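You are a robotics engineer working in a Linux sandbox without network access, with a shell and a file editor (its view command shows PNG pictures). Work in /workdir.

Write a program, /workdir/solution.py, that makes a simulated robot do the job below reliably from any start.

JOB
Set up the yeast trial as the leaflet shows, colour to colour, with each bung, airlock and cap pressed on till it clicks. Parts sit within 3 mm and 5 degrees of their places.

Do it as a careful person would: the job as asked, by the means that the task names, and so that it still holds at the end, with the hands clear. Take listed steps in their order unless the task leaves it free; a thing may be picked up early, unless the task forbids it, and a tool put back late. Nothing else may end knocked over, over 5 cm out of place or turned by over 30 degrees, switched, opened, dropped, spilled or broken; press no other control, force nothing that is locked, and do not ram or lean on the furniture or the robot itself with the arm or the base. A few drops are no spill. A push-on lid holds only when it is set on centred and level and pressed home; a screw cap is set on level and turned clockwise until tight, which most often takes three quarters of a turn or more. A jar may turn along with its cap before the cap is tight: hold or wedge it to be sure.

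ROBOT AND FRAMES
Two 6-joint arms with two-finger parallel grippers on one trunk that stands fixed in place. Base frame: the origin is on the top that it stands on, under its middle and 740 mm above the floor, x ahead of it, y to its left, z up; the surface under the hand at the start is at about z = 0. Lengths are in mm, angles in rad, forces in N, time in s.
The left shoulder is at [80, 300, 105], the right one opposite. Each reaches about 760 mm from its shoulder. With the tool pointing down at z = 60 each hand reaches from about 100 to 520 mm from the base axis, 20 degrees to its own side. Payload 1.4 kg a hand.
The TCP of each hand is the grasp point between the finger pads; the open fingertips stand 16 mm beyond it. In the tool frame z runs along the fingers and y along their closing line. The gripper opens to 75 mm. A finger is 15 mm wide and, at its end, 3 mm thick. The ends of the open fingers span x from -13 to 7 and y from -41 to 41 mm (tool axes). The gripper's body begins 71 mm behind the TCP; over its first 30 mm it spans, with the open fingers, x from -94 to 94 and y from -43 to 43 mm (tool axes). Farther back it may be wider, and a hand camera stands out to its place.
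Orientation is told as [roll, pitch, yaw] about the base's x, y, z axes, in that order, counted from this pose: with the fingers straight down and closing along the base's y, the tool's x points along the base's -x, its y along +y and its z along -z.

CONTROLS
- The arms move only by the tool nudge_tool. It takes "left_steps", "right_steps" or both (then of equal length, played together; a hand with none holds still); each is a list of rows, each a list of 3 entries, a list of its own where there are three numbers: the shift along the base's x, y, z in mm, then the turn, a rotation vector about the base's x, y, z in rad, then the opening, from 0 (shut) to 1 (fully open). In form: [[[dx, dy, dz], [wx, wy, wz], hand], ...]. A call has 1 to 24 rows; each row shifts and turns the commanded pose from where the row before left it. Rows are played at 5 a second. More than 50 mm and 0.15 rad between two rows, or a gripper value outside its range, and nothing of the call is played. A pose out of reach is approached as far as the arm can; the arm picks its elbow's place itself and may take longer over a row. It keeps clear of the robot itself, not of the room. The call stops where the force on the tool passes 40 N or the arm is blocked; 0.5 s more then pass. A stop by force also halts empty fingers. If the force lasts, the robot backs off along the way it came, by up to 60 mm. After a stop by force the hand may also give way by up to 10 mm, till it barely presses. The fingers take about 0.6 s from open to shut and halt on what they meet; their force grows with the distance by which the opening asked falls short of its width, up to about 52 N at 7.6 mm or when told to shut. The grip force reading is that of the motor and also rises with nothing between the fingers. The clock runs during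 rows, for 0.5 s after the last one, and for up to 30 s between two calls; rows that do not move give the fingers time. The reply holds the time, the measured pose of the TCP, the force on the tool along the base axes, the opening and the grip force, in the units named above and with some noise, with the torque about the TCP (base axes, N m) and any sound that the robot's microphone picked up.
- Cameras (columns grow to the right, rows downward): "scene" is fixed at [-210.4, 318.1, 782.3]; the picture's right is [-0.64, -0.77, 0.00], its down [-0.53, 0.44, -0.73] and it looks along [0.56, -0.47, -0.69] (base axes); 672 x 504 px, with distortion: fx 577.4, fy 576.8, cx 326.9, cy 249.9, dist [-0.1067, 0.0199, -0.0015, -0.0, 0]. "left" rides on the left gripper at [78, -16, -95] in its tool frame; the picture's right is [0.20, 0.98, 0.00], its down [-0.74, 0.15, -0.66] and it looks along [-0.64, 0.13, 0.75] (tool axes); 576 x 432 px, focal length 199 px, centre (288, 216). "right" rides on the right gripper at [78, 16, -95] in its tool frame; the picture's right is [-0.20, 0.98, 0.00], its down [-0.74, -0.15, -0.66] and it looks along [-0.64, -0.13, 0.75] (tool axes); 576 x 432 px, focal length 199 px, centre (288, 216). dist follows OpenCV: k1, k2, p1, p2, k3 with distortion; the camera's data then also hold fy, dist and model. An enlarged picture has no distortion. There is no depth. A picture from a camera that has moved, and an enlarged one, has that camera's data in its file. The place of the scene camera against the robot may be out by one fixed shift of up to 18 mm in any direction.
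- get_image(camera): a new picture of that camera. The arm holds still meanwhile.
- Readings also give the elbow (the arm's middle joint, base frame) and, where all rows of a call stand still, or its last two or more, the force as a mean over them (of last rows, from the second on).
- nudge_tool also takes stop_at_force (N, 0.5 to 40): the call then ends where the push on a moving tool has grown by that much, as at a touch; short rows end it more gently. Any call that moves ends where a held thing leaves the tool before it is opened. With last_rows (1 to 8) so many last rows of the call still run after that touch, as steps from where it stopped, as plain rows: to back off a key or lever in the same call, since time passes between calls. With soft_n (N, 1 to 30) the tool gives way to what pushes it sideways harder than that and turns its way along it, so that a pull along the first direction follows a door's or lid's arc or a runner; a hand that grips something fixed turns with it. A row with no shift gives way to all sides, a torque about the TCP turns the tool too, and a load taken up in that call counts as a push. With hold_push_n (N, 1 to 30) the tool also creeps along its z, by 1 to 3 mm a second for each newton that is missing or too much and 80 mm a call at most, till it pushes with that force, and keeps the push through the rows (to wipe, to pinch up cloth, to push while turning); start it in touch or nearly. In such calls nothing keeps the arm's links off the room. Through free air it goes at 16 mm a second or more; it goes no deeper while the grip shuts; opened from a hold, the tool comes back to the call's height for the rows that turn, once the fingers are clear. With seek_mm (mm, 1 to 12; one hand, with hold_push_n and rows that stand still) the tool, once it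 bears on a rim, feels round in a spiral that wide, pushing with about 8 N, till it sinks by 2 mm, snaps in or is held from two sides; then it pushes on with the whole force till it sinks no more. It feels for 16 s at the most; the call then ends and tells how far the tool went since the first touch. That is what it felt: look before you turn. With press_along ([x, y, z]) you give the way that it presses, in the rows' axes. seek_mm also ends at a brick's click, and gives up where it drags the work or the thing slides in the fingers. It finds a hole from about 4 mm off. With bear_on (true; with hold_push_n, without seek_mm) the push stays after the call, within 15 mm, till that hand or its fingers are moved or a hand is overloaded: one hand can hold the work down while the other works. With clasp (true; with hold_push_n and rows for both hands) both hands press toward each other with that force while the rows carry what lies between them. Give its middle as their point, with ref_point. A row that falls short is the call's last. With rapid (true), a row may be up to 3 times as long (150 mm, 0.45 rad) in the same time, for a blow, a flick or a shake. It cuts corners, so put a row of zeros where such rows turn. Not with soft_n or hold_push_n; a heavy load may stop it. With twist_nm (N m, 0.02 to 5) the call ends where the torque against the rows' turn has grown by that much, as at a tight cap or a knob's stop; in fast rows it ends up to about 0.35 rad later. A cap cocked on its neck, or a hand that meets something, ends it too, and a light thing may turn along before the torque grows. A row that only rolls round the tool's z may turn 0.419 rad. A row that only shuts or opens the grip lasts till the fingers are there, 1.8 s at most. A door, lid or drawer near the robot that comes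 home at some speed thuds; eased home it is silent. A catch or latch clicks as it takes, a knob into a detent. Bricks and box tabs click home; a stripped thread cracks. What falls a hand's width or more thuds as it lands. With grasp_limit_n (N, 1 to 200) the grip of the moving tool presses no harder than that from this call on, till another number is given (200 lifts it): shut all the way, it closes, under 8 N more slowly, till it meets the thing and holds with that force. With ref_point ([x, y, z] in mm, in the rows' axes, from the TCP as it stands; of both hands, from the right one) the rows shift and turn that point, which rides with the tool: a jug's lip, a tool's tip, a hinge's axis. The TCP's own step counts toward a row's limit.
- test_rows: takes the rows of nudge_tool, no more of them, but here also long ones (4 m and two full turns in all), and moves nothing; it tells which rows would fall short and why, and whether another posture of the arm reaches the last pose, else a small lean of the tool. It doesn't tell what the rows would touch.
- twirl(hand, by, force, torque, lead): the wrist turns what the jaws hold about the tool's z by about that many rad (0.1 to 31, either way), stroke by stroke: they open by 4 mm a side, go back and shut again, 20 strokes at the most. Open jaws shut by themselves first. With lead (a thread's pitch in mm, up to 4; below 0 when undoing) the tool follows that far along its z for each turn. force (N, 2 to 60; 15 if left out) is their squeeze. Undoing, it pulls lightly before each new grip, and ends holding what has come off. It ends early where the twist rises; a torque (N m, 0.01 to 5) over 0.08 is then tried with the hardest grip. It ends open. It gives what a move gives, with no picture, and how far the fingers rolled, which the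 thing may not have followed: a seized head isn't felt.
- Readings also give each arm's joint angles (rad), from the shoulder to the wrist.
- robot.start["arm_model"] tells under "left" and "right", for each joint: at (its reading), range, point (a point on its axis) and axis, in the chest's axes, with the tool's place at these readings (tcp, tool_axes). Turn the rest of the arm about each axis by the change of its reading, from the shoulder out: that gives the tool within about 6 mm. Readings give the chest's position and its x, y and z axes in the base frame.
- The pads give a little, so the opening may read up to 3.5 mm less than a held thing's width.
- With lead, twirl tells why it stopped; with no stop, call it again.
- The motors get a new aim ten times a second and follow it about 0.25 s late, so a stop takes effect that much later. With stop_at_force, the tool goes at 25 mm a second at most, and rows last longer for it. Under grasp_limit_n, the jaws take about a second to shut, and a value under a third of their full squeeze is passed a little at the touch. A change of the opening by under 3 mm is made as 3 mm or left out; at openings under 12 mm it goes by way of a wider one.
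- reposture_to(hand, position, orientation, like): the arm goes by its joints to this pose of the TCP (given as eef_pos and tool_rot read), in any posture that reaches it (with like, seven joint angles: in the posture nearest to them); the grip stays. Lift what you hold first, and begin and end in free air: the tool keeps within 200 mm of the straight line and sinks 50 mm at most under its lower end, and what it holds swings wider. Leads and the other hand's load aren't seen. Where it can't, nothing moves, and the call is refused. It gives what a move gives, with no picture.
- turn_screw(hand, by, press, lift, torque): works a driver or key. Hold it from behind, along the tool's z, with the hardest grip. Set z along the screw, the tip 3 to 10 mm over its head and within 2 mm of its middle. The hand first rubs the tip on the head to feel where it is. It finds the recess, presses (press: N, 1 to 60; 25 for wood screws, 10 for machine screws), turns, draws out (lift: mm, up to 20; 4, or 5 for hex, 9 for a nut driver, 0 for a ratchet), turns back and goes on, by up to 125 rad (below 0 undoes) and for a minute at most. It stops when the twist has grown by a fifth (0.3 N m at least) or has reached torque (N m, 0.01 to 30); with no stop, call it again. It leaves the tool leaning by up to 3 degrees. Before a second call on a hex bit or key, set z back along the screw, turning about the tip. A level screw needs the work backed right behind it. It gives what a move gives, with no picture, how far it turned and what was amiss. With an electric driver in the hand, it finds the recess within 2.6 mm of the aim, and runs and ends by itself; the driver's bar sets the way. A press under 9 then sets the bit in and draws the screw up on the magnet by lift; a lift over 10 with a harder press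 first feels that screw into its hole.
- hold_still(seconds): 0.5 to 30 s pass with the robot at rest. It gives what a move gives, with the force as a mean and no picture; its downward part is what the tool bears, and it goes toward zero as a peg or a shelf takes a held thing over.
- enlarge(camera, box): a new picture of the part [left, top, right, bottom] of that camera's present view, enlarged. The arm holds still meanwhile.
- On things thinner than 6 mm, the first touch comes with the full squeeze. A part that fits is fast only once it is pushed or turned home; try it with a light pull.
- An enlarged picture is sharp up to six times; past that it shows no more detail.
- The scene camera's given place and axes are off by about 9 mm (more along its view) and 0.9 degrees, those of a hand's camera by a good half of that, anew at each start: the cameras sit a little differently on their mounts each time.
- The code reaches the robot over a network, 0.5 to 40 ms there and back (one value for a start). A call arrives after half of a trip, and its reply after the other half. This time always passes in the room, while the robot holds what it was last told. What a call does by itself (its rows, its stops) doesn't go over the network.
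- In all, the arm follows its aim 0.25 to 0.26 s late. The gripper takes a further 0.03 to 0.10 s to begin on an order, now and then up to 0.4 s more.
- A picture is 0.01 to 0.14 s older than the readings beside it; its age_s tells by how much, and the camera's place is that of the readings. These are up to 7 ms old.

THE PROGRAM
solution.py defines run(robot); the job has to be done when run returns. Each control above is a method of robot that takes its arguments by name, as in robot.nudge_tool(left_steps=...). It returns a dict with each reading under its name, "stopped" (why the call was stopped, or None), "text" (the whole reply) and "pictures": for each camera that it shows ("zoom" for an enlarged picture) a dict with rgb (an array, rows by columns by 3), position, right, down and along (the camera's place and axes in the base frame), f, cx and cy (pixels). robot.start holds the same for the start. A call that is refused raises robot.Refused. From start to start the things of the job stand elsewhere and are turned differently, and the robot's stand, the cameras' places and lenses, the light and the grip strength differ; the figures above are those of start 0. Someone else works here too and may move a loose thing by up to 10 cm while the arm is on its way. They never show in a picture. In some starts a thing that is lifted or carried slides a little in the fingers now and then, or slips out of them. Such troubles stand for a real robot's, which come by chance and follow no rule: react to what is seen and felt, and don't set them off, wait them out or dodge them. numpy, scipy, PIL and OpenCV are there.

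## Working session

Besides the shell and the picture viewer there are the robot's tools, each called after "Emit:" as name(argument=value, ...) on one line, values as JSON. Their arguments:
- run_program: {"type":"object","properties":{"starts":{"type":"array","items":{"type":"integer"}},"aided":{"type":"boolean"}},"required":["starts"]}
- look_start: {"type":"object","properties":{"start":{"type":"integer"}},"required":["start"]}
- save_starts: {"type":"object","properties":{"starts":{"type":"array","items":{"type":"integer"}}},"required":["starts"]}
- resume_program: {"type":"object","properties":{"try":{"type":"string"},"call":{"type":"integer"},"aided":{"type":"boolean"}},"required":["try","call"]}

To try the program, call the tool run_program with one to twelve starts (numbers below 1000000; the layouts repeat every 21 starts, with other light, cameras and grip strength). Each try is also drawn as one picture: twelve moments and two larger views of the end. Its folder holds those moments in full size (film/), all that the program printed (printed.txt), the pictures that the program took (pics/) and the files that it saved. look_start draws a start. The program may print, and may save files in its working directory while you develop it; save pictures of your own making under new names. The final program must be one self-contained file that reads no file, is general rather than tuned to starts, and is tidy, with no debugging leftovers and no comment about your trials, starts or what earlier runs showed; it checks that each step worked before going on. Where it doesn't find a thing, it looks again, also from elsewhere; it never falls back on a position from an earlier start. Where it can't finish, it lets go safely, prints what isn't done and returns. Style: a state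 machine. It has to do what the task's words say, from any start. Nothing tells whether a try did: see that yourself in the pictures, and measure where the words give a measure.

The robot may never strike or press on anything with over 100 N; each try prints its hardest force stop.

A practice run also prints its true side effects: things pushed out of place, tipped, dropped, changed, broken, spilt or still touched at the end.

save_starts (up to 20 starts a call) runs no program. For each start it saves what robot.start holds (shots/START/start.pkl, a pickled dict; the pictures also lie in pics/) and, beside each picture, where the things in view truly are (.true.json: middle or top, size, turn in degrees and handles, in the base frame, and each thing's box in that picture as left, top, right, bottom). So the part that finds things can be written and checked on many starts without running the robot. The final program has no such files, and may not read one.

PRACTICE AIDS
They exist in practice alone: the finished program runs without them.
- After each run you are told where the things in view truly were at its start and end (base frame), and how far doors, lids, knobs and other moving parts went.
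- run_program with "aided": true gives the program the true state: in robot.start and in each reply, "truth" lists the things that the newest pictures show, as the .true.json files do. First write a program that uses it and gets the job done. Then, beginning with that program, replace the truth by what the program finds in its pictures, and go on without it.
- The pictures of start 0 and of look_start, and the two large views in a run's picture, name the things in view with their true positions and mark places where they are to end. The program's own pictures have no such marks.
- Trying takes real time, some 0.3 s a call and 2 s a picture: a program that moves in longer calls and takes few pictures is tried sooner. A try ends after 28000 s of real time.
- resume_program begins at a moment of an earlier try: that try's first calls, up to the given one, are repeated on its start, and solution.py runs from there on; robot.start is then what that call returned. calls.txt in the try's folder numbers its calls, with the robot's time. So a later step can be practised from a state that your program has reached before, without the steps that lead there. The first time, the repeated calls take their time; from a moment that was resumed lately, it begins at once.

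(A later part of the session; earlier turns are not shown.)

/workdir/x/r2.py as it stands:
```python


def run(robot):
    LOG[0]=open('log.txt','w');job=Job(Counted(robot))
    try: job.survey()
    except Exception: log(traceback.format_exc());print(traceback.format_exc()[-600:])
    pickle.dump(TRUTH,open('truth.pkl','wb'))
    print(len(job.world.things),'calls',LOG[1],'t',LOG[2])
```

```bash
cd /workdir && sed -n '/move blue cap/,$p' runs/032_start155/log.txt | cut -c1-260 | head -60; cat lg; ls runs/032_start155 | head -30; sed -n 1,40p runs/032_start155/log.txt | cut -c1-200
```

```text
[515 1016s]    move blue cap left seat 6.05 w 41 h 19.84 tilt 40.0 [-35.9  55.7 -37.8  32.5  11.7 -11.3] [503.8  69.1]
[515 1016s] APPROACH blue cap
[521 1033s]    measure blue cap 0.7 1.0 1.0 [583.8 -34.3   9.1] lean 0.2 d [0.5 0.4 1.1] T0:[572.0, -34.0, 8.0] tilt 0 yaw -148.0
[523 1034s]    measure blue cap 0.77 1.0 1.0 [582.9 -34.3   7. ] lean 0.1 d [-0.9 -0.1 -2.1] T0:[572.0, -34.0, 8.0] tilt 0 yaw -148.0
[523 1034s] GRIP blue cap
[527 1043s] STOP stopped in row 10 (left hand): the arm was blocked (forearm on something outside); the commanded pose is now the measured one ['the left forearm leant on something, up to 41 N', 'hardest press of base, trunk or arm so far', 'stops so far', 'st
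[527 1043s] TROUBLE the left hand met something
[527 1043s] RECOVER blue cap
[527 1043s] LET_GO blue cap
[530 1047s] CHOOSE blue cap
[530 1047s]    move blue cap left seat 7.43 w 41 h 19.84 tilt 40.0 [-35.9  55.5 -37.4  32.2  11.6 -11.3] [503.8  69.1]
[530 1047s] APPROACH blue cap
[533 1050s]    measure blue cap 0.69 1.0 1.0 [584.  -34.2   7.6] lean 0.1 d [1.2 0.1 0.5] T0:[572.0, -34.0, 8.0] tilt 0 yaw -148.0
[535 1052s]    measure blue cap 0.77 1.0 1.0 [583.5 -34.3   7.6] lean 0.1 d [-0.6 -0.  -0. ] T0:[572.0, -34.0, 8.0] tilt 0 yaw -148.0
[535 1052s] GRIP blue cap
[539 1061s]    settle [ -5.    3.5 -16.9] [0.8 1.7 0.1] 3 [-1.1  1.3 -3.3  0.3  0.4  0.1]
[540 1062s] STOP stopped in row 1 (left hand): the arm was blocked (forearm on something outside); the commanded pose is now the measured one ['the left forearm leant on something, up to 40 N', 'hardest press of base, trunk or arm so far', 'stops so far', 'sto
[540 1062s]    grip 53.2 0.1 [-2.7  1.4  8.1]
[540 1062s] TROUBLE the fingers missed the blue cap
[540 1062s] RECOVER blue cap
[540 1062s] LET_GO blue cap
[544 1068s] CHOOSE blue cap
[544 1068s] SEARCH blue cap
[553 1093s] blue True [('cap', 581.0, -37.0, 10.0, 0.95)]
[553 1093s] blue False [('cap', 581.0, -37.0, 10.0, 0.97)]
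[553 1093s]    found blue cap [581.4 -36.7   9.9] lean 0.0 T0:[572.0, -34.0, 8.0] tilt 0 yaw -148.0
[553 1093s] CHOOSE blue cap
[553 1093s]    move blue cap left seat 7.65 w 41 h 19.84 tilt 40.0 [-36.2  55.5 -38.   32.8  11.9 -11.5] [503.8  69.1]
[553 1093s] APPROACH blue cap
[560 1114s]    measure blue cap 0.7 1.0 1.0 [583.6 -34.1   7.2] lean 0.1 d [ 2.2  2.6 -2.7] T0:[572.0, -34.0, 8.0] tilt 0 yaw -148.0
[562 1116s]    measure blue cap 0.76 1.0 1.0 [583.4 -34.3   7.7] lean 0.1 d [-0.2 -0.3  0.5] T0:[572.0, -34.0, 8.0] tilt 0 yaw -148.0
[562 1116s] GRIP blue cap
[566 1125s]    settle [ -1.9   1.9 -15.7] [1.3 1.5 0.3] 3 [ 1.5 -0.3 -2.6 -0.  -0.1  0.2]
[567 1130s]    grip 0.0 9.2 [-1.5  0.9  8.1]
[567 1130s] TROUBLE the fingers missed the blue cap
[567 1130s] RECOVER blue cap
[567 1130s] LET_GO blue cap
[571 1135s] CHOOSE blue cap
[571 1135s] SEARCH blue cap
[579 1158s] blue True [('cap', 586.0, -33.0, 7.0, 0.93)]
[579 1158s] blue False [('cap', 586.0, -33.0, 7.0, 0.94)]
[579 1158s]    found blue cap [585.7 -33.3   6.6] lean 0.0 T0:[572.0, -34.0, 8.0] tilt 0 yaw -148.0
[579 1158s] CHOOSE blue cap
[579 1158s]    move blue cap left seat 10.86 w 41 h 19.84 tilt 40.0 [-35.6  56.1 -38.3  32.5  11.5 -11.1] [503.8  69.1]
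[579 1158s] APPROACH blue cap
[585 1177s]    measure blue cap 0.7 1.0 1.0 [583.6 -34.4   7.7] lean 0.2 d [-2.  -1.1  1.2] T0:[572.0, -34.0, 8.0] tilt 0 yaw -148.0
[587 1179s]    measure blue cap 0.77 1.0 1.0 [583.7 -33.7   7.7] lean 0.1 d [ 0.1  0.7 -0.1] T0:[572.0, -34.0, 8.0] tilt 0 yaw -148.0
[587 1179s] GRIP blue cap
[591 1188s]    settle [ -4.6   2.9 -16. ] [ 1.   1.4 -0.3] 3 [-1.3  1.  -3.3  0.2  0.4 -0.2]
[592 1191s] STOP stopped in row 1 (left hand): the arm was blocked (forearm on something outside); the commanded pose is now the measured one ['the left forearm leant on something, up to 41 N', 'hardest press of base, trunk or arm so far', 'stops so far', 'sto
[592 1191s]    grip 26.8 0.1 [-2.8  1.7  8.5]
[592 1191s] LIFT blue cap
[593 1192s] TROUBLE the blue cap is not between the fingers
[593 1192s] RECOVER blue cap
[593 1192s] LET_GO blue cap
[596 1196s] CHOOSE blue cap
[596 1196s] SEARCH blue cap
[604 1218s] blue True [('cap', 583.0, -36.0, 9.0, 0.89)]
[604 1218s] blue False [('cap', 582.0, -36.0, 10.0, 0.89), ('cap', 490.0, 54.0, 158.0, 0.57)]
[629 1274s] blue True [('cap', 583.0, -35.0, 9.0, 0.67)]
#!/bin/bash
# lg RUN from to [exclude]
awk -F'[[ ]' -v a=${2:-0} -v b=${3:-99999} '/^\[/{n=$2} n>=a && n<=b' runs/$1*/log.txt | grep -Ev "${4:-settle}" | cut -c1-${5:-190}
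calls.txt
film
film.png
fits
log.txt
pics
printed.txt
solution.py
state.pkl
state107.pkl
state127.pkl
state150.pkl
state177.pkl
state204.pkl
state230.pkl
state262.pkl
state300.pkl
state336.pkl
state373.pkl
state413.pkl
state444.pkl
state475.pkl
state515.pkl
state530.pkl
state544.pkl
state553.pkl
state571.pkl
state579.pkl
state596.pkl
state629.pkl
[0 0s] SURVEY 
[59 135s] BA 24 1121 0.17 0.95 [119, 105, 154, 205, 264, 6, 57, 99, 175, 194, 189, 56, 173, 245, 334, 372, 428, 266, 13, 273, 95, 151, 360, 3]
[59 135s] leaflet 176 373
[59 135s] rack 0.78 0.87
[59 135s] stand 0.69 0.85
[59 135s] red True [('bottle', 174.0, 25.0, 55.0, 0.74), ('bung', 91.0, -76.0, 16.0, 0.93), ('airlock', 519.0, 192.0, 9.0, 0.81), ('cap', 769.0, 245.0, -0.0, 0.84)]
[59 135s] yellow True [('bottle', 7.0, 165.0, 54.0, 0.75), ('bung', 261.0, -141.0, 16.0, 0.88), ('airlock', 737.0, -68.0, 11.0, 0.83), ('cap', 485.0, -41.0, 2.0, 0.88)]
[59 135s] blue True [('bottle', 369.0, -39.0, 54.0, 0.66), ('bung', 343.0, 226.0, 15.0, 0.91), ('airlock', 416.0, -127.0, 11.0, 0.76), ('airlock', 416.0, -127.0, 11.0, 0.85), ('cap', 585.0, -34.0, 2.0
[59 135s] level [ 0.2 -0.1  4.9] [ 0.5  0.3  0.7 -0.1 -0.8 -0.6 -0.2 -0.2  0.1  0.2 -0. ]
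[107 262s] BA 44 1997 0.2 0.91 [130, 158, 154, 264, 293, 12, 70, 176, 238, 223, 204, 64, 177, 262, 403, 495, 537, 280, 13, 297, 137, 205, 469, 8, 106, 58, 213, 204, 163, 277, 399, 370, 147, 42, 126, 2
[107 262s] leaflet 421 390
[107 262s] rack 0.73 0.86
[107 262s] stand 0.71 0.9
[107 262s] red True [('bottle', 173.0, 25.0, 62.0, 0.85), ('bottle', 173.0, 25.0, 62.0, 0.85), ('bung', 765.0, 243.0, 12.0, 0.58), ('bung', 90.0, -76.0, 23.0, 1.0), ('airlock', 518.0, 192.0, 18.0, 0.7
[107 262s] yellow True [('bottle', 7.0, 163.0, 62.0, 0.85), ('bung', 483.0, -42.0, 11.0, 0.49), ('bung', 260.0, -141.0, 23.0, 0.93), ('airlock', 736.0, -68.0, 18.0, 0.87), ('cap', 484.0, -41.0, 10.0, 
[107 262s] blue True [('bottle', 367.0, -40.0, 62.0, 0.86), ('bung', 581.0, -35.0, 14.0, 0.52), ('bung', 342.0, 225.0, 23.0, 1.0), ('airlock', 415.0, -128.0, 19.0, 0.82), ('airlock', 415.0, -128.0, 18
[107 262s] level [-0.  0. -2.] [-0.  -0.1  0.  -0.1 -0.  -0.   0.1 -0.3  0.1  0.2  0.3]
[107 262s] labels -1 [[7.8, 0.0, 0.0], [0.0, 5.2, 0.0], [0.0, 0.0, 10.0]]
[107 262s] labels 1 [[0.0, 0.0, 0.0], [0.0, 0.0, 0.0], [0.0, 0.0, 0.0]]
[107 262s] white leaflet [410.  348.7 129.8] lean 60.0 
[107 262s] cork rack [410.2  68.9  19.9] lean 0.0 
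[107 262s] wood stand [700.7 149.8  14. ] lean 0.0 
[107 262s] red bottle [173.1  25.2  63.6] lean 0.0 T0:[164.0, 26.0, 64.0] tilt 0 yaw -115.0
[107 262s] red bung [ 90.1 -76.3  14. ] lean 0.0 T0:[80.0, -75.0, 14.0] tilt 0 yaw -41.0
[107 262s] red airlock [508.7 199.8  16.1] lean 90.0 T0:[498.0, 200.0, 17.0] tilt 90 yaw 139.0
[107 262s] red cap [766.5 243.8   8.1] lean 0.0 T0:[755.0, 243.0, 8.0] tilt 0 yaw -24.0
[107 262s] yellow bottle [  6.7 163.4  64. ] lean 0.0 T0:[-3.0, 165.0, 64.0] tilt 0 yaw -108.0
[107 262s] yellow bung [ 260.4 -141.1   13.9] lean 0.0 T0:[250.0, -140.0, 14.0] tilt 0 yaw 160.0
[107 262s] yellow airlock [728.8 -58.4  15.9] lean 90.0 T0:[716.0, -58.0, 17.0] tilt 90 yaw 124.0
[107 262s] yellow cap [483.5 -41.5   7.6] lean 0.0 T0:[473.0, -41.0, 8.0] tilt 0 yaw -65.0
[107 262s] blue bottle [367.4 -39.8  64. ] lean 0.0 T0:[357.0, -39.0, 64.0] tilt 0 yaw 169.0
[107 262s] blue bung [342.5 225.3  14.3] lean 0.0 T0:[333.0, 226.0, 14.0] tilt 0 yaw 130.0
[107 262s] blue airlock [ 425.8 -132.    16.6] lean 90.0 T0:[415.0, -131.0, 17.0] tilt 90 yaw -22.0
[107 262s] blue cap [583.3 -34.7   8. ] lean 0.0 T0:[572.0, -34.0, 8.0] tilt 0 yaw -148.0
[107 262s] CHOOSE 
[107 262s]    move red cap left leave 15.66 w 41 h 19.49 tilt 50.0 [ -4.9  71.7 -62.5  29.9  -0.1   3.6] [ 340. -240.]
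[107 262s] APPROACH red cap
[110 297s]    measure red cap 0.72 1.0 1.0 [765.6 241.1   6.8] lean 0.2 d [-0.8 -2.7 -1.2] T0:[755.0, 243.0, 8.0] tilt 0 yaw -24.0
[112 299s]    measure red cap 0.76 1.0 1.0 [766.9 244.3   8.5] lean 0.3 d [1.3 3.2 1.7] T0:[755.0, 243.0, 8.0] tilt 0 yaw -24.0
[112 299s] GRIP red cap
```

```bash
cd /workdir && cat m/b_arm.py m/g_plan.py
```

```text
# ---------------------------------------------------------------- the arms

LOWER = np.array([-2.58, -1.536, -1.25, -1.536, -1.536, -2.059])
UPPER = np.array([2.58, 2.059, 1.4835, 1.536, 1.536, 2.059])
JOINT_AXES = (2, 1, 1, 1, 2, 0)
JOINT_PLACES = [shift(p) for p in
                ((0, 0, 0), (20, 0, 0), (0, 0, 264), (245, 0, 60), (74, 0, 0), (0, 0, 0))]
FLANGE = shift(166.25, 0, -44) @ turn(1, np.pi / 2)
FINGERS_DOWN = turn(1, np.pi)
MASSES = ((1, 1.5, (0, 0, 132)), (2, 1.0, (122, 0, 30)), (3, 0.45, (74, 0, 0)),
          (4, 0.4, (20, 0, 0)), (5, 0.78, (74, 0, -12)))
JOINT_STIFFNESS = np.array([400, 350, 500, 13.5, 13.5, 13.5])  # N m / rad
DRAG = np.array([0.14, 0.22, 0.2, 0.65, 0.6, 0.6]) * DEG  # how far each joint trails its command
BACKLASH = DRAG * (1, 0, 0, 0, 0, 0)  # the part of this that the readings do not show
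OPEN = 75.0

# How a real arm differs from its readings: usual value and spread of each parameter.
OFFSETS, STAND, MOUNT, SOFTNESS, PLAY = (slice(0, 6), slice(6, 12), slice(12, 18),
                                         slice(18, 24), 24)
FLAW_USUAL = np.r_[np.array([0, 0, -0.6, 1.3, 0, 0]) * DEG, 5, 1.5, -4, -0.15 * DEG, -1.2 * DEG, 0,
                   np.zeros(6), np.array([0, 0.045, 0.11, 0.15, 0.7, 0.7]) * DEG, 0.25 * DEG]
FLAW_SPREAD = np.r_[np.array([0.7, 0.8, 0.8, 2.5, 2, 3]) * DEG, 7, 4, 2, 0.3 * DEG, 0.5 * DEG, 1e-5,
                    6, 6, 6, np.full(3, 0.5 * DEG),
                    np.array([1e-3, 0.02, 0.05, 0.15, 0.3, 0.3]) * DEG, 0.1 * DEG]


def chain(angles):
    """The frames of the six links and of the tool, in the frame of the arm's foot."""
    frames, frame = [], np.eye(4)
    for joint, (axis, place) in enumerate(zip(JOINT_AXES, JOINT_PLACES)):
        frame = frame @ place @ turn(axis, angles[..., joint])
        frames.append(frame)
    return np.stack(frames + [frame @ FLANGE], -3)


def unchain(tool):
    """The joint angles for tool poses in the frame of the arm's foot; NaN out of reach."""
    wrist = tool @ inverse(FLANGE)
    x, y, z = (wrist[..., k, 3] for k in range(3))
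    swing = np.arctan2(y, x)
    m = turn(2, -swing) @ wrist
    pitch = np.arctan2(-m[..., 2, 0], m[..., 0, 0])
    out, up = np.hypot(x, y) - 20 - 74 * np.cos(pitch), z + 74 * np.sin(pitch)
    upper, fore, span = 264.0, np.hypot(245, 60), np.hypot(out, up)
    with np.errstate(invalid='ignore'):
        rise = np.arctan2(up, out) + np.arccos((upper**2 + span**2 - fore**2) / (2 * upper * span))
    shoulder = np.pi / 2 - rise
    elbow = (np.arctan2(60, 245) - shoulder
             - np.arctan2(up - upper * np.sin(rise), out - upper * np.cos(rise)))
    return np.stack([swing, shoulder, elbow, pitch - shoulder - elbow,
                     np.arcsin(np.clip(m[..., 1, 0], -1, 1)),
                     np.arctan2(-m[..., 1, 2], m[..., 1, 1])], -1)


def joint_torques(frames, point, force):
    """The torques (N m) that a force at a point puts on the six joints."""
    axes = np.stack([frames[..., j, :3, axis] for j, axis in enumerate(JOINT_AXES)], -2)
    levers = point[..., None, :] - frames[..., :6, :3, 3]
    return (axes * np.cross(levers, force)).sum(-1) / 1000


def load_torques(angles, push, gravity=9.81):
    """The torques of the arm's weight, and of what the tool meets as it pushes down."""
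    frames = chain(angles)
    forces = [(link, -gravity * mass, centre) for link, mass, centre in MASSES] + [(6, push, (0, 0, 0))]
    return sum(joint_torques(frames, (frames[..., link, :, :] @ np.r_[centre, 1])[..., :3], force * UP)
               * (np.arange(6) <= link) for link, force, centre in forces if force)


def yielding(angles, push):
    """How far the motors give way as the tool pushes down with this force."""
    return load_torques(angles, push, 0) / JOINT_STIFFNESS


def leeway(angles):
    """How far the nearest joint is from its stop; negative out of reach."""
    return np.nan_to_num(np.minimum(angles - LOWER, UPPER - angles).min(-1), nan=-1.0)


def row_of_balls(start, end, radius, count):
    return [(*p, radius) for p in np.linspace(start, end, count)]


def finger_balls():
    """Balls (x, y, z, r) that fill one finger whose pad lies in the plane y = 0."""
    balls = []
    for z in (14.5, 9, 3, -4, -12, -21, -31, -42, -55):
        back = np.interp(z, (-50, -43, -30, -7, 16), (-95, -68, -48, -25, -5))
        r = np.interp(z, (-52, -30, -10, 16), (24, 14, 7, 3)) / 2
        count = int((7 - back) / (6 + r)) + 2
        balls += row_of_balls((back + r, r, z), (7 - r, r, z), r, count)
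    edges = row_of_balls((3, 8, -22), (3, 25, -56), 5, 4) + row_of_balls((3, 4, -22), (3, 4, -56), 4, 4)
    return np.array(balls + edges)


FINGER = finger_balls()
PALM = np.array([ball for y in (-33, -11, 11, 33)
                 for ball in row_of_balls((-86, y, -75), (-4, y, -75), 13, 5)]
                + row_of_balls((-44, 0, -100), (-44, 0, -180), 31, 4) + [(-83, 0, -96, 18)])
LINKS = {1: np.array(row_of_balls((0, 0, 115), (0, 0, 215), 42, 3)),
         2: np.array(row_of_balls((0, 0, 5), (55, 0, 55), 54, 2)
                     + row_of_balls((100, 0, 60), (210, 0, 60), 33, 4) + [(245, 0, 60, 42)]),
         3: np.array([(10, 0, 45, 34), (45, 0, 65, 34), (74, 0, 55, 35), (74, 0, 85, 35)])}


class Arm:
    """One arm: its calibrated model and what is known of its present state."""

    def __init__(self, name, start):
        self.name, self.side = name, 1 if name == 'left' else -1
        self.foot = shift(60, 300 * self.side, 105)
        self.rest = np.array([1.1 * self.side, -0.3, -0.25, 1.0, 0.0, 0.0])
        self.flaws = FLAW_USUAL.copy()
        self.level = np.eye(4)
        self.white = np.ones(3)
        self.held = self.grasp = None
        self.push = 0.0             # the force with which it is told to push down
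        self.heading = np.zeros(6)  # from -1 to 1: which way the command strains at each joint
        self.update(start)
        self.aim, self.opening = self.reading, OPEN
        self.mount = inverse(self.reading) @ camera_pose(start['pictures'][name])

    def update(self, reply):
        roll, pitch, yaw = reply[self.name + '_tool_rot']
        self.reading = (shift(reply[self.name + '_eef_pos']) @ turn(2, yaw) @ turn(1, pitch)
                        @ turn(0, roll) @ FINGERS_DOWN)
        self.angles = self.motor_angles(self.reading) - BACKLASH * self.heading
        self.width = reply[self.name + '_grip_width']
        self.force = np.array(reply.get(self.name + '_mean force', reply[self.name + '_ft_force']))
        if self.held:
            self.held.pose = self.tool() @ inverse(self.grasp)

    def motor_angles(self, reading):
        return unchain(inverse(self.foot) @ reading)

    def motor_pose(self, angles):
        return self.foot @ chain(angles)[..., 6, :, :]

    def stand(self, flaws):
        return self.level @ self.foot @ motion(flaws[STAND])

    def sag(self, angles, flaws):
        torques = load_torques(angles, self.push)
        sag = flaws[OFFSETS] + flaws[SOFTNESS] * torques
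        sag[..., 1] += flaws[PLAY] * np.tanh(torques[..., 1] / 0.4)
        return sag

    def frames(self, angles, flaws=None):
        """The true frames of the links and the tool at these motor angles."""
        flaws = self.flaws if flaws is None else flaws
        return self.stand(flaws) @ chain(angles + self.sag(angles, flaws))

    def tool(self, angles=None):
        return self.frames(self.angles if angles is None else angles)[..., 6, :, :]

    def camera(self, angles, flaws=None):
        flaws = self.flaws if flaws is None else flaws
        return self.frames(angles, flaws)[..., 6, :, :] @ self.mount @ motion(flaws[MOUNT])

    def solve(self, tool):
        """The motor angles that bring the tool to these true poses."""
        true = unchain(inverse(self.stand(self.flaws)) @ tool)
        return true - self.sag(true - self.sag(true, self.flaws), self.flaws)

    def lag(self):
        """How far the joints trail their commands."""
        return np.nan_to_num(self.motor_angles(self.aim) - self.angles)

    def command(self, reading):
        change = np.nan_to_num(self.motor_angles(reading) - self.motor_angles(self.aim))
        self.aim, self.heading = reading, np.clip(self.heading + change / DRAG, -1, 1)

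    def hand_balls(self, opening):
        fingers = [(FINGER + (0, opening / 2, 0, 0)) * (1, side, 1, 1) for side in (1, -1)]
        camera = row_of_balls((0, 0, -120), (64, -14 * self.side, -118), 14, 4)
        return np.vstack([*fingers, PALM, camera, (84, -16 * self.side, -110, 22)])

    def balls(self, angles, opening):
        """Centres and radii of balls that fill the arm, from the shoulder to the hand."""
        frames = self.frames(angles)
        groups = {**LINKS, 6: self.hand_balls(opening)}
        centres = [apply(frames[..., link, :, :], group[:, :3]) for link, group in groups.items()]
        return np.concatenate(centres, -2), np.vstack(list(groups.values()))[:, 3]


def camera_pose(picture):
    pose = shift(picture['position'])
    axes = np.array([picture[key] for key in ('right', 'down', 'along')]).T
    pose[:3, :3] = Rotation.from_matrix(axes).as_matrix()
    return pose


# ---------------------------------------------------------------- free space

CEILING = 282.0  # nothing on the table is taller
STAND_OFF = 50.0  # the length of the straight way to and from a grasp
STEPS_OFF = np.linspace(0.2, 1, 5) * STAND_OFF
JOINT_LEVERS = np.array([500, 450, 350, 220, 170, 110.0])


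def apart(postures, others):
    """About how far the hand moves between each of the postures and each of the others."""
    return cdist(postures * JOINT_LEVERS, others * JOINT_LEVERS)


class World:
    """What is known of the table, and the ways that are free for the arms."""

    def __init__(self, arms):
        self.arms = arms
        self.things, self.wells = {}, None
        self.doubt = CEILING  # below this height there may be things that are not known
        self.setbacks = Counter()  # for each part, how often handling it has gone wrong
        self.random = np.random.default_rng(1)

    def other(self, arm):
        return self.arms[arm is self.arms[0]]

    def parts(self):
        return [thing for thing in self.things.values() if thing.kind in KINDS]

    def missing(self):
        """The kinds and colours of the parts whose place is not known."""
        return [(kind, colour) for kind in KINDS for colour in COLOURS
                if f'{colour} {kind}' not in self.things]

    def missing_height(self):
        return max((max(SHAPES[kind].height, 42) for kind, _ in self.missing()), default=0)

    def support(self, part):
        """The thing that a part goes into or onto."""
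        below = KINDS.index(part.kind) - 1
        return self.things.get('cork rack' if below < 0 else f'{part.colour} {KINDS[below]}')

    def seat(self, part):
        """The pose that a part has when it is home."""
        support = self.support(part)
        if part.kind == 'bottle':
            return support.pose @ self.wells[part.colour]
        return support.pose @ shift(0, 0, support.shape.height - part.shape.sinks)

    def gap(self, part):
        """How far a part that is on its seat is from home; infinite if it is not on its seat."""
        off = inverse(self.seat(part)) @ part.pose
        on_seat = length(off[:2, 3]) < 4.5 and lean(off) < 12 * DEG
        return off[2, 3] if on_seat and off[2, 3] < part.shape.catch + 5 else np.inf

    def foreseen(self, part):
        """The world as it may be when a part's turn comes: all others up to its kind are home."""
        later = copy(self)
        later.things = dict(self.things)
        for kind, colour in itertools.product(KINDS[:KINDS.index(part.kind) + 1], COLOURS):
            other = Thing(kind, colour, np.eye(4), home=True)
            if str(other) != str(part):
                other.pose, later.things[str(other)] = later.seat(other), other
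        return later

    def obstacles(self, arm, leave_out=(), parked=False):
        other = self.other(arm)
        centres, radii = other.balls(other.rest if parked else other.angles, OPEN)
        solids = TRUNK + [solid(shift(centre), (0, 0, radius), radius, 25)
                          for k, (centre, radius) in enumerate(zip(centres, radii))
                          if radius > 15 or k % 9 == 0]
        for thing in self.things.values():
            if thing not in leave_out and thing is not arm.held:
                solids += thing.solids(6 if thing.kind == 'leaflet' else 0)
        return solids

    def clearance(self, arm, angles, opening, solids, load=None):
        """The narrowest gap round the arm and its load (a part and its grasp), per posture."""
        result = np.full(len(angles), -99.0)
        valid = np.nonzero(leeway(angles) > 0)[0]
        for some in np.array_split(valid, len(valid) // 200 + 1) if len(valid) else ():
            centres, radii = arm.balls(angles[some], opening)
            if load:
                part, grasp = load
                balls = part.balls()
                poses = arm.tool(angles[some]) @ inverse(grasp)
                centres = np.concatenate([centres, apply(poses, balls[:, :3])], 1)
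                radii = np.r_[radii, balls[:, 3]]
            height = centres[..., 2] - radii
            height -= self.doubt * (length(centres[..., :2] - arm.foot[:2, 3]) + radii > 170)
            height *= np.where(radii < 4, 3, 1)  # fingertips may come closer to the table
            own = length(centres[:, 10:, None] - centres[:, None, :4]) - radii[10:, None] - 60
            result[some] = np.min([gaps(centres, radii, solids), height.min(1), own.min((1, 2)),
                                   centres[..., 0].min(1) + 160], 0)
            if load and part.kind == 'bottle':
                result[some[lean(poses) > max(20 * DEG, lean(part.pose) + 5 * DEG)]] = -99.0
        return result

    def way_out(self, arm, tool, opening, solids, load=None):
        """The best direction for a straight move away from a pose of the tool, and the room on it."""
        ways = unit(np.array([UP - 0.8 * tool[:3, 2], UP, 0.3 * UP - tool[:3, 2]]))
        if load:
            balls = load[0].balls()
            if gaps(apply(tool @ inverse(load[1]), balls[:, :3])[None], balls[:, 3], solids)[0] < -3:
                ways, load = UP[None], None  # it sits in something
        postures = arm.solve(np.array([shift(way * step) @ tool for way in ways for step in STEPS_OFF]))
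        room = np.minimum(self.clearance(arm, postures, opening, solids, load),
                          60 * leeway(postures) - 1).reshape(len(ways), -1).clip(-6, 6)
        best = (room.min(1) + room.mean(1) / 10).argmax()
        return ways[best], room[best]

    def waypoints(self, ends, count):
        """Random postures round the way between two; most keep the hand's attitude."""
        random = self.random
        blend = np.clip(random.uniform(-0.5, 1.5, (count, 2)), 0, 1)[:, [0, 1, 1, 1, 1, 1]]
        sizes = random.uniform(0.05, 0.7, (count, 3)) * (random.random((count, 3)) < (0.6, 1, 0.4))
        scatter = random.normal(size=(count, 6)) * sizes[:, [0, 1, 1, 2, 2, 2]]
        scatter[:, 3] -= scatter[:, 1:3].sum(1)
        postures = ends[0] + blend * (ends[1] - ends[0]) + scatter
        return postures[leeway(postures) > 0.05]

    def route(self, arm, goal, opening):
        """Postures that lead freely from the arm's present one to the goal, or None.

        Paths grow from both ends till they meet; the margin shrinks if they are slow to.
        """
        solids, load = self.obstacles(arm), arm.held and (arm.held, arm.grasp)
        ends = np.clip([arm.angles, goal], LOWER + 1e-3, UPPER - 1e-3)
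        room = self.clearance(arm, ends, opening, solids, load)

        def free(postures):
            near_end = np.minimum(room, 0.6 * margin) - 1.5 + 0.004 * margin * apart(postures, ends)
            return (self.clearance(arm, postures, opening, solids, load)
                    > np.minimum(margin, near_end.min(1)))

        def passable(starts, stops):
            spans, clear = length((stops - starts) * JOINT_LEVERS), np.ones(len(stops), bool)
            for count in 2 ** np.arange(8):
                some, shares = clear & (spans > 14 * count), (np.arange(count)[:, None] + 0.5) / count
                postures = starts[some, None] + shares * (stops - starts)[some, None]
                clear[some] = free(postures.reshape(-1, 6)).reshape(-1, count).all(1)
            return clear

        def tips(tree):
            return np.array([path[-1] for path in tree])

        def cost(path):
            return (length(np.diff(path, axis=0) * JOINT_LEVERS) + 40).sum()

        trees = [[[end]] for end in ends]
        for margin, count in ((25, 0), (25, 60), (25, 200), (18, 300), (14, 500), (10, 800)):
            nodes = self.waypoints(ends, count)
            nodes = nodes[free(nodes)]
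            for tree in trees:
                direct = passable(tips(tree)[[0] * len(nodes)], nodes)
                parents = np.where(direct, 0, apart(nodes, tips(tree)).argmin(1))
                joined = direct.copy()
                joined[parents > 0] = passable(tips(tree)[parents[parents > 0]], nodes[parents > 0])
                tree += [tree[parent] + [node] for parent, node in zip(parents[joined], nodes[joined])]
            first, second = map(tips, trees)
            distances = apart(first, second)
            pairs = np.unique([(0, 0), *enumerate(distances.argmin(1)),
                               *zip(distances.argmin(0), itertools.count())], axis=0)
            pairs = pairs[passable(first[pairs[:, 0]], second[pairs[:, 1]])]
            if len(pairs):
                return min((trees[0][i] + trees[1][k][::-1] for i, k in pairs), key=cost)[1:-1] + [goal]
        return None

    def viewpoints(self, arm, targets, count, distance, facing):
        """Unlike postures that together give the best sight of the targets, in a handy order."""
        low, high = (-1.7, -0.7, -1.1, -1.3, -1.3, -1.9), (1.7, 1.5, 1.2, 1.4, 1.3, 1.9)
        angles = self.random.uniform(low, high, (8000, 6))
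        tools = arm.tool(angles)
        angles = angles[(tools[:, 2, 3] > max(110, self.doubt)) & (tools[:, 2, 2] < 0.1)
                        & (np.abs(tools[:, 1, 3]) < 640)]
        room = self.clearance(arm, angles, OPEN, self.obstacles(arm))
        angles = angles[room > (14 if self.doubt == CEILING else 35)]
        lens, cameras = View(arm, WIDE), arm.camera(angles)
        seen = lens.shows(apply(lens.pose @ inverse(cameras), targets), 25)
        sight = cameras[:, None, :3, 3] - targets
        worth = (seen * np.minimum(1, distance / length(sight)) ** 2
                 * np.clip(1.5 * unit(sight) @ facing, 0, 1))
        need, novelty, chosen = np.ones(len(targets)), np.ones(len(angles)), []
        for _ in range(count):
            best = np.argmax(worth @ need * novelty)
            chosen.append(angles[best])
            need *= 1 - 0.75 * np.sqrt(worth[best])
            novelty *= 1 - 0.9 * np.exp(-(length((angles - angles[best])[:, 1:]) / 0.9) ** 2)
            novelty[best] = 0
        tour = [arm.angles]
        while chosen:
            tour.append(chosen.pop(apart(np.array(chosen), tour[-1][None]).argmin()))
        return tour[1:]
```

```bash
cd /workdir && ls runs/032_start155/film runs/032_start155/pics | head -40; grep -h "leant\|blocked" runs/0[23]*/log.txt | cut -c1-220 | sed 's/^\[[0-9 s]*\]//' | sort | uniq -c | sort -rn | head -30; grep -l "leant" runs/*/log.txt
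```

```text
runs/032_start155/film:
00_0s.png
01_40s.png
02_96s.png
03_163s.png
04_296s.png
05_430s.png
06_660s.png
07_915s.png
08_1131s.png
09_1328s.png
10_1637s.png
11_1870s.png

runs/032_start155/pics:
000_left.json
000_left.png
000_right.json
000_right.png
000_scene.json
000_scene.png
007_left.json
007_left.png
009_left.json
009_left.png
012_left.json
012_left.png
016_left.json
016_left.png
019_left.json
019_left.png
021_left.json
021_left.png
024_left.json
024_left.png
028_left.json
028_left.png
032_left.json
032_left.png
035_left.json
      3  STOP stopped in row 10 (left hand): the arm was blocked (forearm on something outside); the commanded pose is now the measured one ['the left forearm leant on something, up to 41 N', 'hardest press of base, t
      2  STOP stopped in row 1 (left hand): the arm was blocked (forearm on something outside); the commanded pose is now the measured one ['the left forearm leant on something, up to 41 N', 'hardest press of base, tr
      1  STOP stopped in row 2 (right hand): the arm was blocked (forearm on the robot's body); the commanded pose is now the measured one ['right hand out of reach, approached as far as the arm can', 'the right forear
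      1  STOP stopped in row 10 (left hand): the arm was blocked (forearm on something outside); the commanded pose is now the measured one ['the left forearm leant on something, up to 40 N', 'hardest press of base, t
      1  STOP stopped in row 1 (left hand): the arm was blocked (forearm on something outside); the commanded pose is now the measured one ['the left forearm leant on something, up to 40 N', 'hardest press of base, tr
runs/032_start155/log.txt
runs/032_start157/log.txt
```

View /workdir/runs/032_start155/film.png

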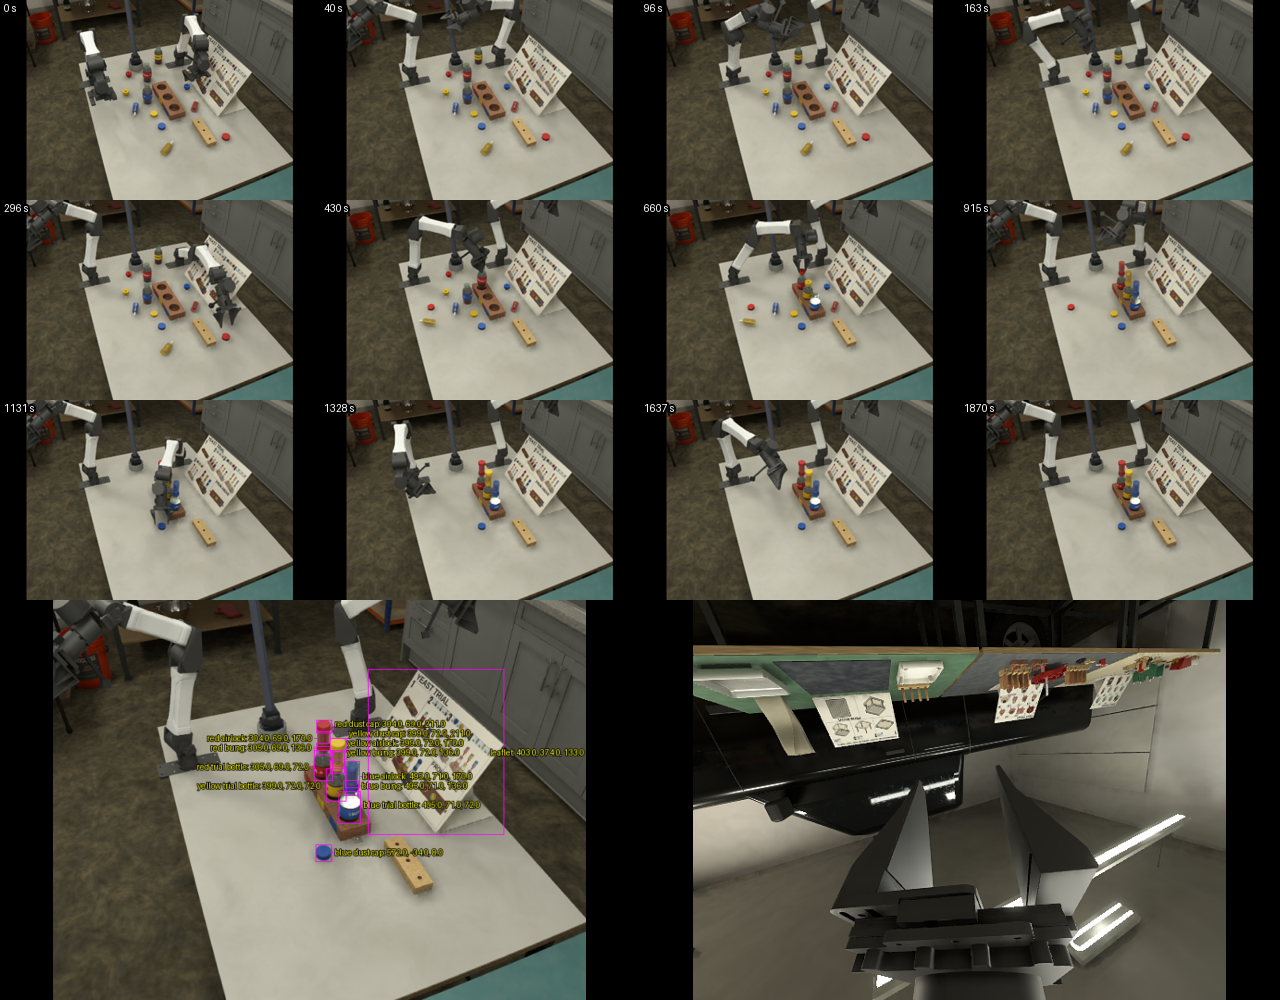

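```bash
cd /workdir && cat py; cat x/dev.py | head -80; cat tmp/rt.py | head -30; grep -n "leant" runs/032_start157/log.txt | cut -c1-600; grep -n "leant" runs/032_start155/log.txt | cut -c1-600 | head -2
```

```text
#!/bin/bash
cd /workdir && python3 build.py && OMP_NUM_THREADS=1 OPENBLAS_NUM_THREADS=1 PYTHONPATH=/workdir:/workdir/tmp:$PYTHONPATH python3 "$@"


import pickle,time,os,traceback
np.set_printoptions(precision=1,suppress=True,linewidth=220)
LOG=[None,0,0.0];TRACE=[];SHOTS=[];TRUTH={}
def log(*a):
    a=[round(float(x),2) if isinstance(x,(float,np.floating)) else x for x in a]
    if LOG[0] is None: print(*a)
    else: print(f'[{LOG[1]} {LOG[2]:.0f}s]',*a,file=LOG[0],flush=True)
def trace(g,arm,r):
    LOG[2]=r['time_s']
    TRACE.append(dict(n=LOG[1],arm=arm.name,aim=arm.aim,reading=arm.reading,f=arm.force,m=r[arm.name+'_moment'],w=arm.width,gf=r[arm.name+'_gripper_force'],t=r['time_s'],held=str(arm.held)))
def raw(v):
    R=v.reported
    return dict(arm=v.arm.name,pic=dict(png=cv2.imencode('.png',v.rgb)[1],f=v.focal,cx=v.centre[0],cy=v.centre[1],position=R[:3,3],right=R[:3,0],down=R[:3,1],along=R[:3,2]),heading=v.backlash/DRAG,reading=v.reading,width=v.opening,other=v.other[1:])
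def cooked(r,arms):
    a=arms[r['arm']=='right'];o=arms[r['arm']=='left'];a.reading,a.width=r['reading'],r['width'];a.angles=a.motor_angles(a.reading)
    a.heading=r.get('heading',np.zeros(6));v=View(a,dict(r['pic'],rgb=cv2.imdecode(r['pic']['png'],1)));v.other=(o,*r['other']);return v
def crop(thing,v,size=300,pose=None,tint=True,reach=3):
    pose=thing.pose if pose is None else pose
    P,N=outline(thing,pose,v)
    if len(P)==0: return np.zeros((size,size,3),'u1')
    px,dep=v.project(P);q=np.clip(px,0,v.size);c=(q.min(0)+q.max(0))/2;h=np.ptp(q,axis=0).max()*.7+4;s=size/2/h
    M=np.array([[s,0,size/2-(c[0]-.5)*s],[0,s,size/2-(c[1]-.5)*s]]);img=cv2.warpAffine(v.rgb[...,::-1],M,(size,size),flags=cv2.INTER_CUBIC)
    if tint: m=cv2.warpAffine(v.tinted(thing.colour)*255,M,(size,size))>127;img[cv2.morphologyEx(m.astype('u1'),cv2.MORPH_GRADIENT,np.ones((2,2)))>0]=(255,255,0)
    off=find_edges(v,thing.colour,px,N,max(1.5,reach*v.focal/dep.mean()));seen=v.shows(P,past_hand=thing is not v.arm.held)
    for p,n,o,k in zip(px,N,off,seen):
        cv2.circle(img,((p-c)*s+size/2).astype(int).tolist(),1,(0,255,0) if k else (0,90,0),-1)
        if o==o and k: cv2.circle(img,((p+n*o-c)*s+size/2).astype(int).tolist(),1,(255,0,255),-1)
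    return img
def shot(tag,thing,v,pose,score,blockers=()):
    if v is None: return
    os.makedirs('fits',exist_ok=True)
    im=cv2.resize(crop(thing,v,300,pose,tint=False),(340,255)) if thing.kind=='rack' else wire(thing,v,pose,255,blockers)
    cv2.putText(im,f'{LOG[1]} {thing} {score:.2f}',(2,12),0,.45,(255,255,255),1);cv2.imwrite(f'fits/{LOG[1]:04d}_{tag}_{thing.kind}.jpg',im)
    h=v.arm.held
    pickle.dump(dict(tag=tag,kind=thing.kind,colour=thing.colour,prior=thing.pose,pose=pose,score=score,blockers=list(blockers),held=thing is h,load=h and (h.kind,h.colour,h.pose),views=[raw(v)],truth=dict(TRUTH)),open(f'fits/{LOG[1]:04d}_{tag}_{thing.kind}.pkl','wb'))
class Counted:
    def __init__(s,robot): s.r=robot;s.start=robot.start;s.Refused=robot.Refused
    def __getattr__(s,n):
        def f(**k):
            LOG[1]+=1;r=getattr(s.r,n)(**k)
            for l in r['text'].split('\n'):
                if any(w in l.lower() for w in ('click','thud','sound','heard','crack')): log('SOUND',l[:200])
            T=r.get('truth')
            if T:
                for t in (T['things'] if isinstance(T,dict) else T): TRUTH[t['name'].replace('trial ','').replace('dust ','')]=dict(t,n=LOG[1])
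            return r
        return f
def tr(p):
    t=TRUTH.get(str(p))
    return '' if not t else f"T{LOG[1]-t['n']}:{t['centre']} tilt {t['tilt']} yaw {t['yaw']}"
def ctr(p,pose=None):
    pose=p.pose if pose is None else pose
    return f"{(pose@[0,0,p.shape.height/2,1])[:3]} lean {lean(pose)/DEG:.1f}"
def save_state(job,name):
    W=job.world
    pickle.dump(dict(n=LOG[1],arms=[{k:v for k,v in vars(a).items() if k!='held'} for a in W.arms],things={k:vars(t) for k,t in W.things.items()},wells=W.wells,extra={k:v for k,v in vars(W).items() if k in ('known',)}),open(name,'wb'))
def load_world(name):
    d=pickle.load(open(name,'rb'));arms=[]
    for v in d['arms']:
        a=Arm.__new__(Arm);a.heading=np.zeros(6);a.push=0.0;vars(a).update(v,held=None);arms.append(a)
    W=World(arms);W.things={k:Thing(**v) for k,v in d['things'].items()};W.wells=d['wells']
    if abs(list(W.wells.values())[0][1,3])+abs(list(W.wells.values())[1][1,3])>1e-6: W.wells={k:shift(round((inverse(W.things['cork rack'].pose)@w)[0,3]),0,WELL_FLOOR) for k,w in W.wells.items()}
    W.doubt=0;LOG[1]=d['n']
    return W
def resumed(robot,name):
    W=load_world(name);pics={h:dict(position=[0,0,0],right=[1,0,0],down=[0,1,0],along=[0,0,1]) for h in ('left','right')}
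    r=Counted(robot);n=LOG[1];r.start=dict(r.hold_still(seconds=.5),pictures=pics);job=Job(r);job.world=job.rig.world=W;job.rig.arms=W.arms
    for a in W.arms: a.update(r.start)
    job.survey=lambda:State.CHOOSE
    return job
def wire(thing,v,pose,size=400,blockers=()):
    P,N,_=wireframe(thing,pose,v,blockers);img=cv2.resize(v.rgb[...,::-1],(size*4//3,size),interpolation=cv2.INTER_AREA);s=size/v.size[1]
    if len(P):
        o,S=edge_strengths(v,P,N,3);S=(S*(np.abs(o)<.35)).max(1)
        for p,k in zip(v.project(P)[0],S): cv2.circle(img,((p*s-.5)*16).astype(int).tolist(),20,(0,255,0) if k>.4 else (255,0,255),-1,cv2.LINE_AA,4)
    return img
from r2 import *
def trial(f,carry=True):
    W=load_world(f);J=Job.__new__(Job);J.world=W;J.tries=Counter();J.vetted=set(W.parts())
    if 'start135' in f: J.tries['blue bottle']=99
    if 'start145' in f: J.tries['blue bottle']=99*('700' in f);J.tries['red cap']=99
    if 'start128' in f: J.tries['yellow bottle']=99
    if 'start142' in f: J.tries['blue bottle']=99
    m=J.plan();arm=m.take.arm;print(f,m.part,m.role,arm.name)
    o=W.other(arm);o.angles=o.rest
    g=arm.solve(shift(STAND_OFF*m.take.way)@m.take.tool)
    def rt(g,op):
        t=time.time();so=W.obstacles(arm);ld=arm.held and (arm.held,arm.grasp)
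        r=W.route(arm,g,op);print('  from',arm.angles/DEG,'to',g/DEG,'room',W.clearance(arm,np.array([arm.angles,g]),op,so,ld),r and len(r),round(time.time()-t,1))
        if r is None: print('     line',W.clearance(arm,np.linspace(arm.angles,g,20),op,so,ld))
    rt(g,m.take.opening)
    J.arm,J.part,J.move=arm,m.part,m;arm.held,arm.grasp=m.part,m.take.grasp
    way,_=W.way_out(arm,m.take.tool,m.take.width,W.obstacles(arm),(m.part,m.take.grasp))
    arm.angles=arm.solve(shift(STAND_OFF*way)@m.take.tool);m.part.pose=arm.tool()@inverse(arm.grasp)
    st=J.stance(m.goal,m.role);rt(arm.solve(shift((HOVER+STROKE+m.part.shape.sinks*(m.role=='seat'))*UP)@st.tool),m.take.width)
for f in sys.argv[1:]: trial(f)
446:[523 983s] STOP stopped in row 2 (right hand): the arm was blocked (forearm on the robot's body); the commanded pose is now the measured one ['right hand out of reach, approached as far as the arm can', 'the right forearm leant on something, up to 131 N', 'hardest press of base, trunk or arm so far', 'stops so far', 'stopped in row 2 (right hand)']
449:[527 1043s] STOP stopped in row 10 (left hand): the arm was blocked (forearm on something outside); the commanded pose is now the measured one ['the left forearm leant on something, up to 41 N', 'hardest press of base, trunk or arm so far', 'stops so far', 'stopped in row 10 (left hand)']
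460:[540 1062s] STOP stopped in row 1 (left hand): the arm was blocked (forearm on something outside); the commanded pose is now the measured one ['the left forearm leant on something, up to 40 N', 'hardest press of base, trunk or arm so far', 'stops so far', 'stopped in row 1 (left hand)']
```

View /workdir/runs/032_start155/film/08_1131s.png

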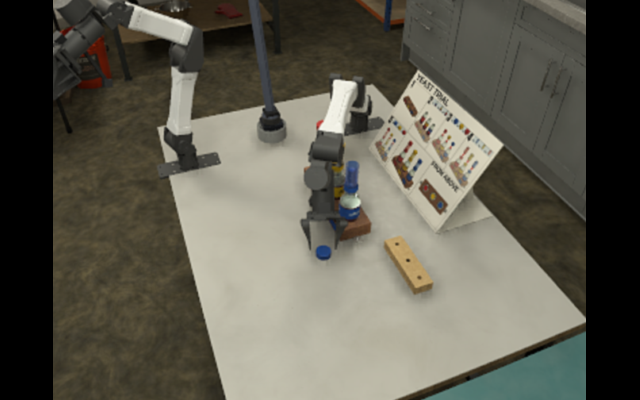

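```bash
cd /workdir && sed -n '/move blue cap/,$p' runs/032_start157/log.txt | cut -c1-230 | sed 's/T0://g; s/\.0,/,/g; s/  */ /g' | grep -v "CHOOSE\|RECOVER" | head -70
```

```text
[396 736s] move blue cap right seat 3.68 w 41 h 20.89 tilt 30.0 [-52.2 -30.1 60.8 62.2 29.6 -90.5] [ 382.4 -289.2]
[396 736s] APPROACH blue cap
[400 744s] measure blue cap 0.74 1.0 1.0 [ 179.3 -372.1 8.4] lean 0.4 d [ 1.3 -0.9 0. ] [165, -376, 8.0] tilt 0 yaw 36.0
[402 746s] measure blue cap 0.72 1.0 1.0 [ 179.8 -374. 8.1] lean 0.7 d [ 0.5 -2. -0.3] [165, -376, 8.0] tilt 0 yaw 36.0
[402 746s] GRIP blue cap
[406 749s] settle [ 4.7 7.1 -34.6] [ 0.6 -0.6 0.5] 3 [ 4.7 7.1 -34.6 0.6 -0.6 0.5]
[407 754s] grip 0.0 8.9 [-0.1 0.2 0.1]
[407 754s] TROUBLE the fingers missed the blue cap
[407 754s] LET_GO blue cap
[410 758s] SEARCH blue cap
[418 767s] blue True []
[418 767s] blue False []
[432 791s] blue True [('cap', 179, -371, 9, 0.73)]
[432 791s] blue False [('cap', 179, -371, 9, 0.68)]
[432 791s] found blue cap [ 178.9 -371. 8.8] lean 0.0 [165, -376, 8.0] tilt 0 yaw 36.0
[432 791s] move yellow cap right seat 3.8 w 41 h 20.89 tilt 30.0 [ 38.4 -20. 55.7 60. -29.7 90.1] [ 384.9 -195.6]
[432 791s] APPROACH yellow cap
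[435 802s] STOP stopped in row 5 (right hand): the force on the tool passed its limit at 55 N (the readings are from after the stop); the commanded pose is now the measured one ['stops so far', 'stopped in row 5 (right hand)']
[436 805s] STOP stopped in row 8 (right hand): the force on the tool passed its limit at 45 N (the readings are from after the stop); the commanded pose is now the measured one ['stops so far', 'stopped in row 8 (right hand)']
[436 805s] GRIP yellow cap
[437 809s] STOP stopped in row 16 (right hand): the force on the tool passed its limit at 43 N (the readings are from after the stop); the commanded pose is now the measured one ['stops so far', 'stopped in row 16 (right hand)']
[437 809s] TROUBLE the right hand met something
[437 809s] LET_GO yellow cap
[438 810s] move blue cap right seat 4.27 w 41 h 20.89 tilt 30.0 [-51.8 -30. 60.7 62.1 29.6 -90.1] [ 382.4 -289.2]
[438 810s] APPROACH blue cap
[441 818s] measure blue cap 0.76 1.0 1.0 [ 180.1 -372. 8.3] lean 0.4 d [ 1.3 -0.9 -0.4] [165, -376, 8.0] tilt 0 yaw 36.0
[443 819s] measure blue cap 0.77 1.0 1.0 [ 180.1 -372. 8.3] lean 0.5 d [-0.1 -0.1 0. ] [165, -376, 8.0] tilt 0 yaw 36.0
[443 819s] GRIP blue cap
[447 826s] settle [ 12. 7.9 -58.4] [ 4.6 -6.4 3.4] 3 [ -8.2 44.6 -74.4 10.3 5.5 8.8]
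[448 830s] grip 0.4 0.0 [-0. -0.1 0.2]
[448 830s] TROUBLE the fingers missed the blue cap
[448 830s] LET_GO blue cap
[451 835s] SEARCH blue cap
[458 842s] blue True [('cap', 181, -364, -2, 0.48)]
[458 842s] blue False []
[458 842s] found blue cap [ 180.6 -363.8 -1.6] lean 0.0 [165, -376, 8.0] tilt 0 yaw 36.0
[458 842s] move blue cap right leave 13.67 w 41 h 32.23 tilt -2.0 [-35.7 -15.6 52.7 59. 0.4 21.6] [280. 60.]
[458 842s] APPROACH blue cap
[462 854s] measure blue cap 0.79 1.0 1.0 [ 178.7 -370. 6.8] lean 0.1 d [-1.9 -6.2 8.4] [165, -376, 8.0] tilt 0 yaw 36.0
[464 855s] measure blue cap 0.79 1.0 1.0 [ 178.1 -370.2 7.3] lean 0.3 d [-0.6 -0.3 0.5] [165, -376, 8.0] tilt 0 yaw 36.0
[464 855s] GRIP blue cap
[469 860s] settle [ 33.9 149.7 -139.7] [ 2.6 -17.6 -61.3] 3 [ 95.2 150.7 -168.7 12.9 -2. -76.1]
[470 865s] grip 0.0 38.1 [-0.1 0.1 -0.3]
[470 865s] TROUBLE the fingers missed the blue cap
[470 865s] LET_GO blue cap
[471 866s] SEARCH blue cap
[480 882s] blue True []
[480 882s] blue False []
[495 909s] blue True [('cap', 178, -371, 7, 0.9)]
[495 909s] blue False [('cap', 178, -371, 6, 0.92)]
[495 909s] found blue cap [ 178.1 -371.1 7.4] lean 0.0 [165, -376, 8.0] tilt 0 yaw 36.0
[495 909s] move yellow cap right seat 4.77 w 41 h 20.89 tilt 30.0 [ 38.4 -20. 55.7 60. -29.7 90.1] [ 384.9 -195.6]
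[495 909s] APPROACH yellow cap
[501 925s] STOP stopped in row 3 (right hand): the force on the tool passed its limit at 40 N (the readings are from after the stop); the commanded pose is now the measured one ['right hand out of reach, approached as far as the a
[501 925s] GRIP yellow cap
[506 930s] TROUBLE the right arm cannot reach there
[506 930s] LET_GO yellow cap
[507 931s] move yellow cap right seat 5.31 w 41 h 20.89 tilt 30.0 [ 38.4 -20. 55.7 60. -29.7 90.1] [ 384.9 -195.6]
[507 931s] APPROACH yellow cap
[509 936s] TROUBLE the right arm cannot reach there
[509 936s] LET_GO yellow cap
[509 936s] move yellow cap right seat 5.28 w 41 h 19.84 tilt 40.0 [ 49.6 -22.2 59.7 58.1 -39.7 89.5] [ 384.9 -195.6]
[509 936s] APPROACH yellow cap
[511 941s] TROUBLE the right arm cannot reach there
[511 941s] LET_GO yellow cap
[512 942s] move yellow cap right seat 6.88 w 41 h 20.89 tilt 30.0 [ 38.4 -20. 55.7 60. -29.7 90.1] [ 384.9 -195.6]
[512 942s] APPROACH yellow cap
[517 956s] GRIP yellow cap
[521 973s] TROUBLE the right arm cannot reach there
[521 973s] LET_GO yellow cap
```

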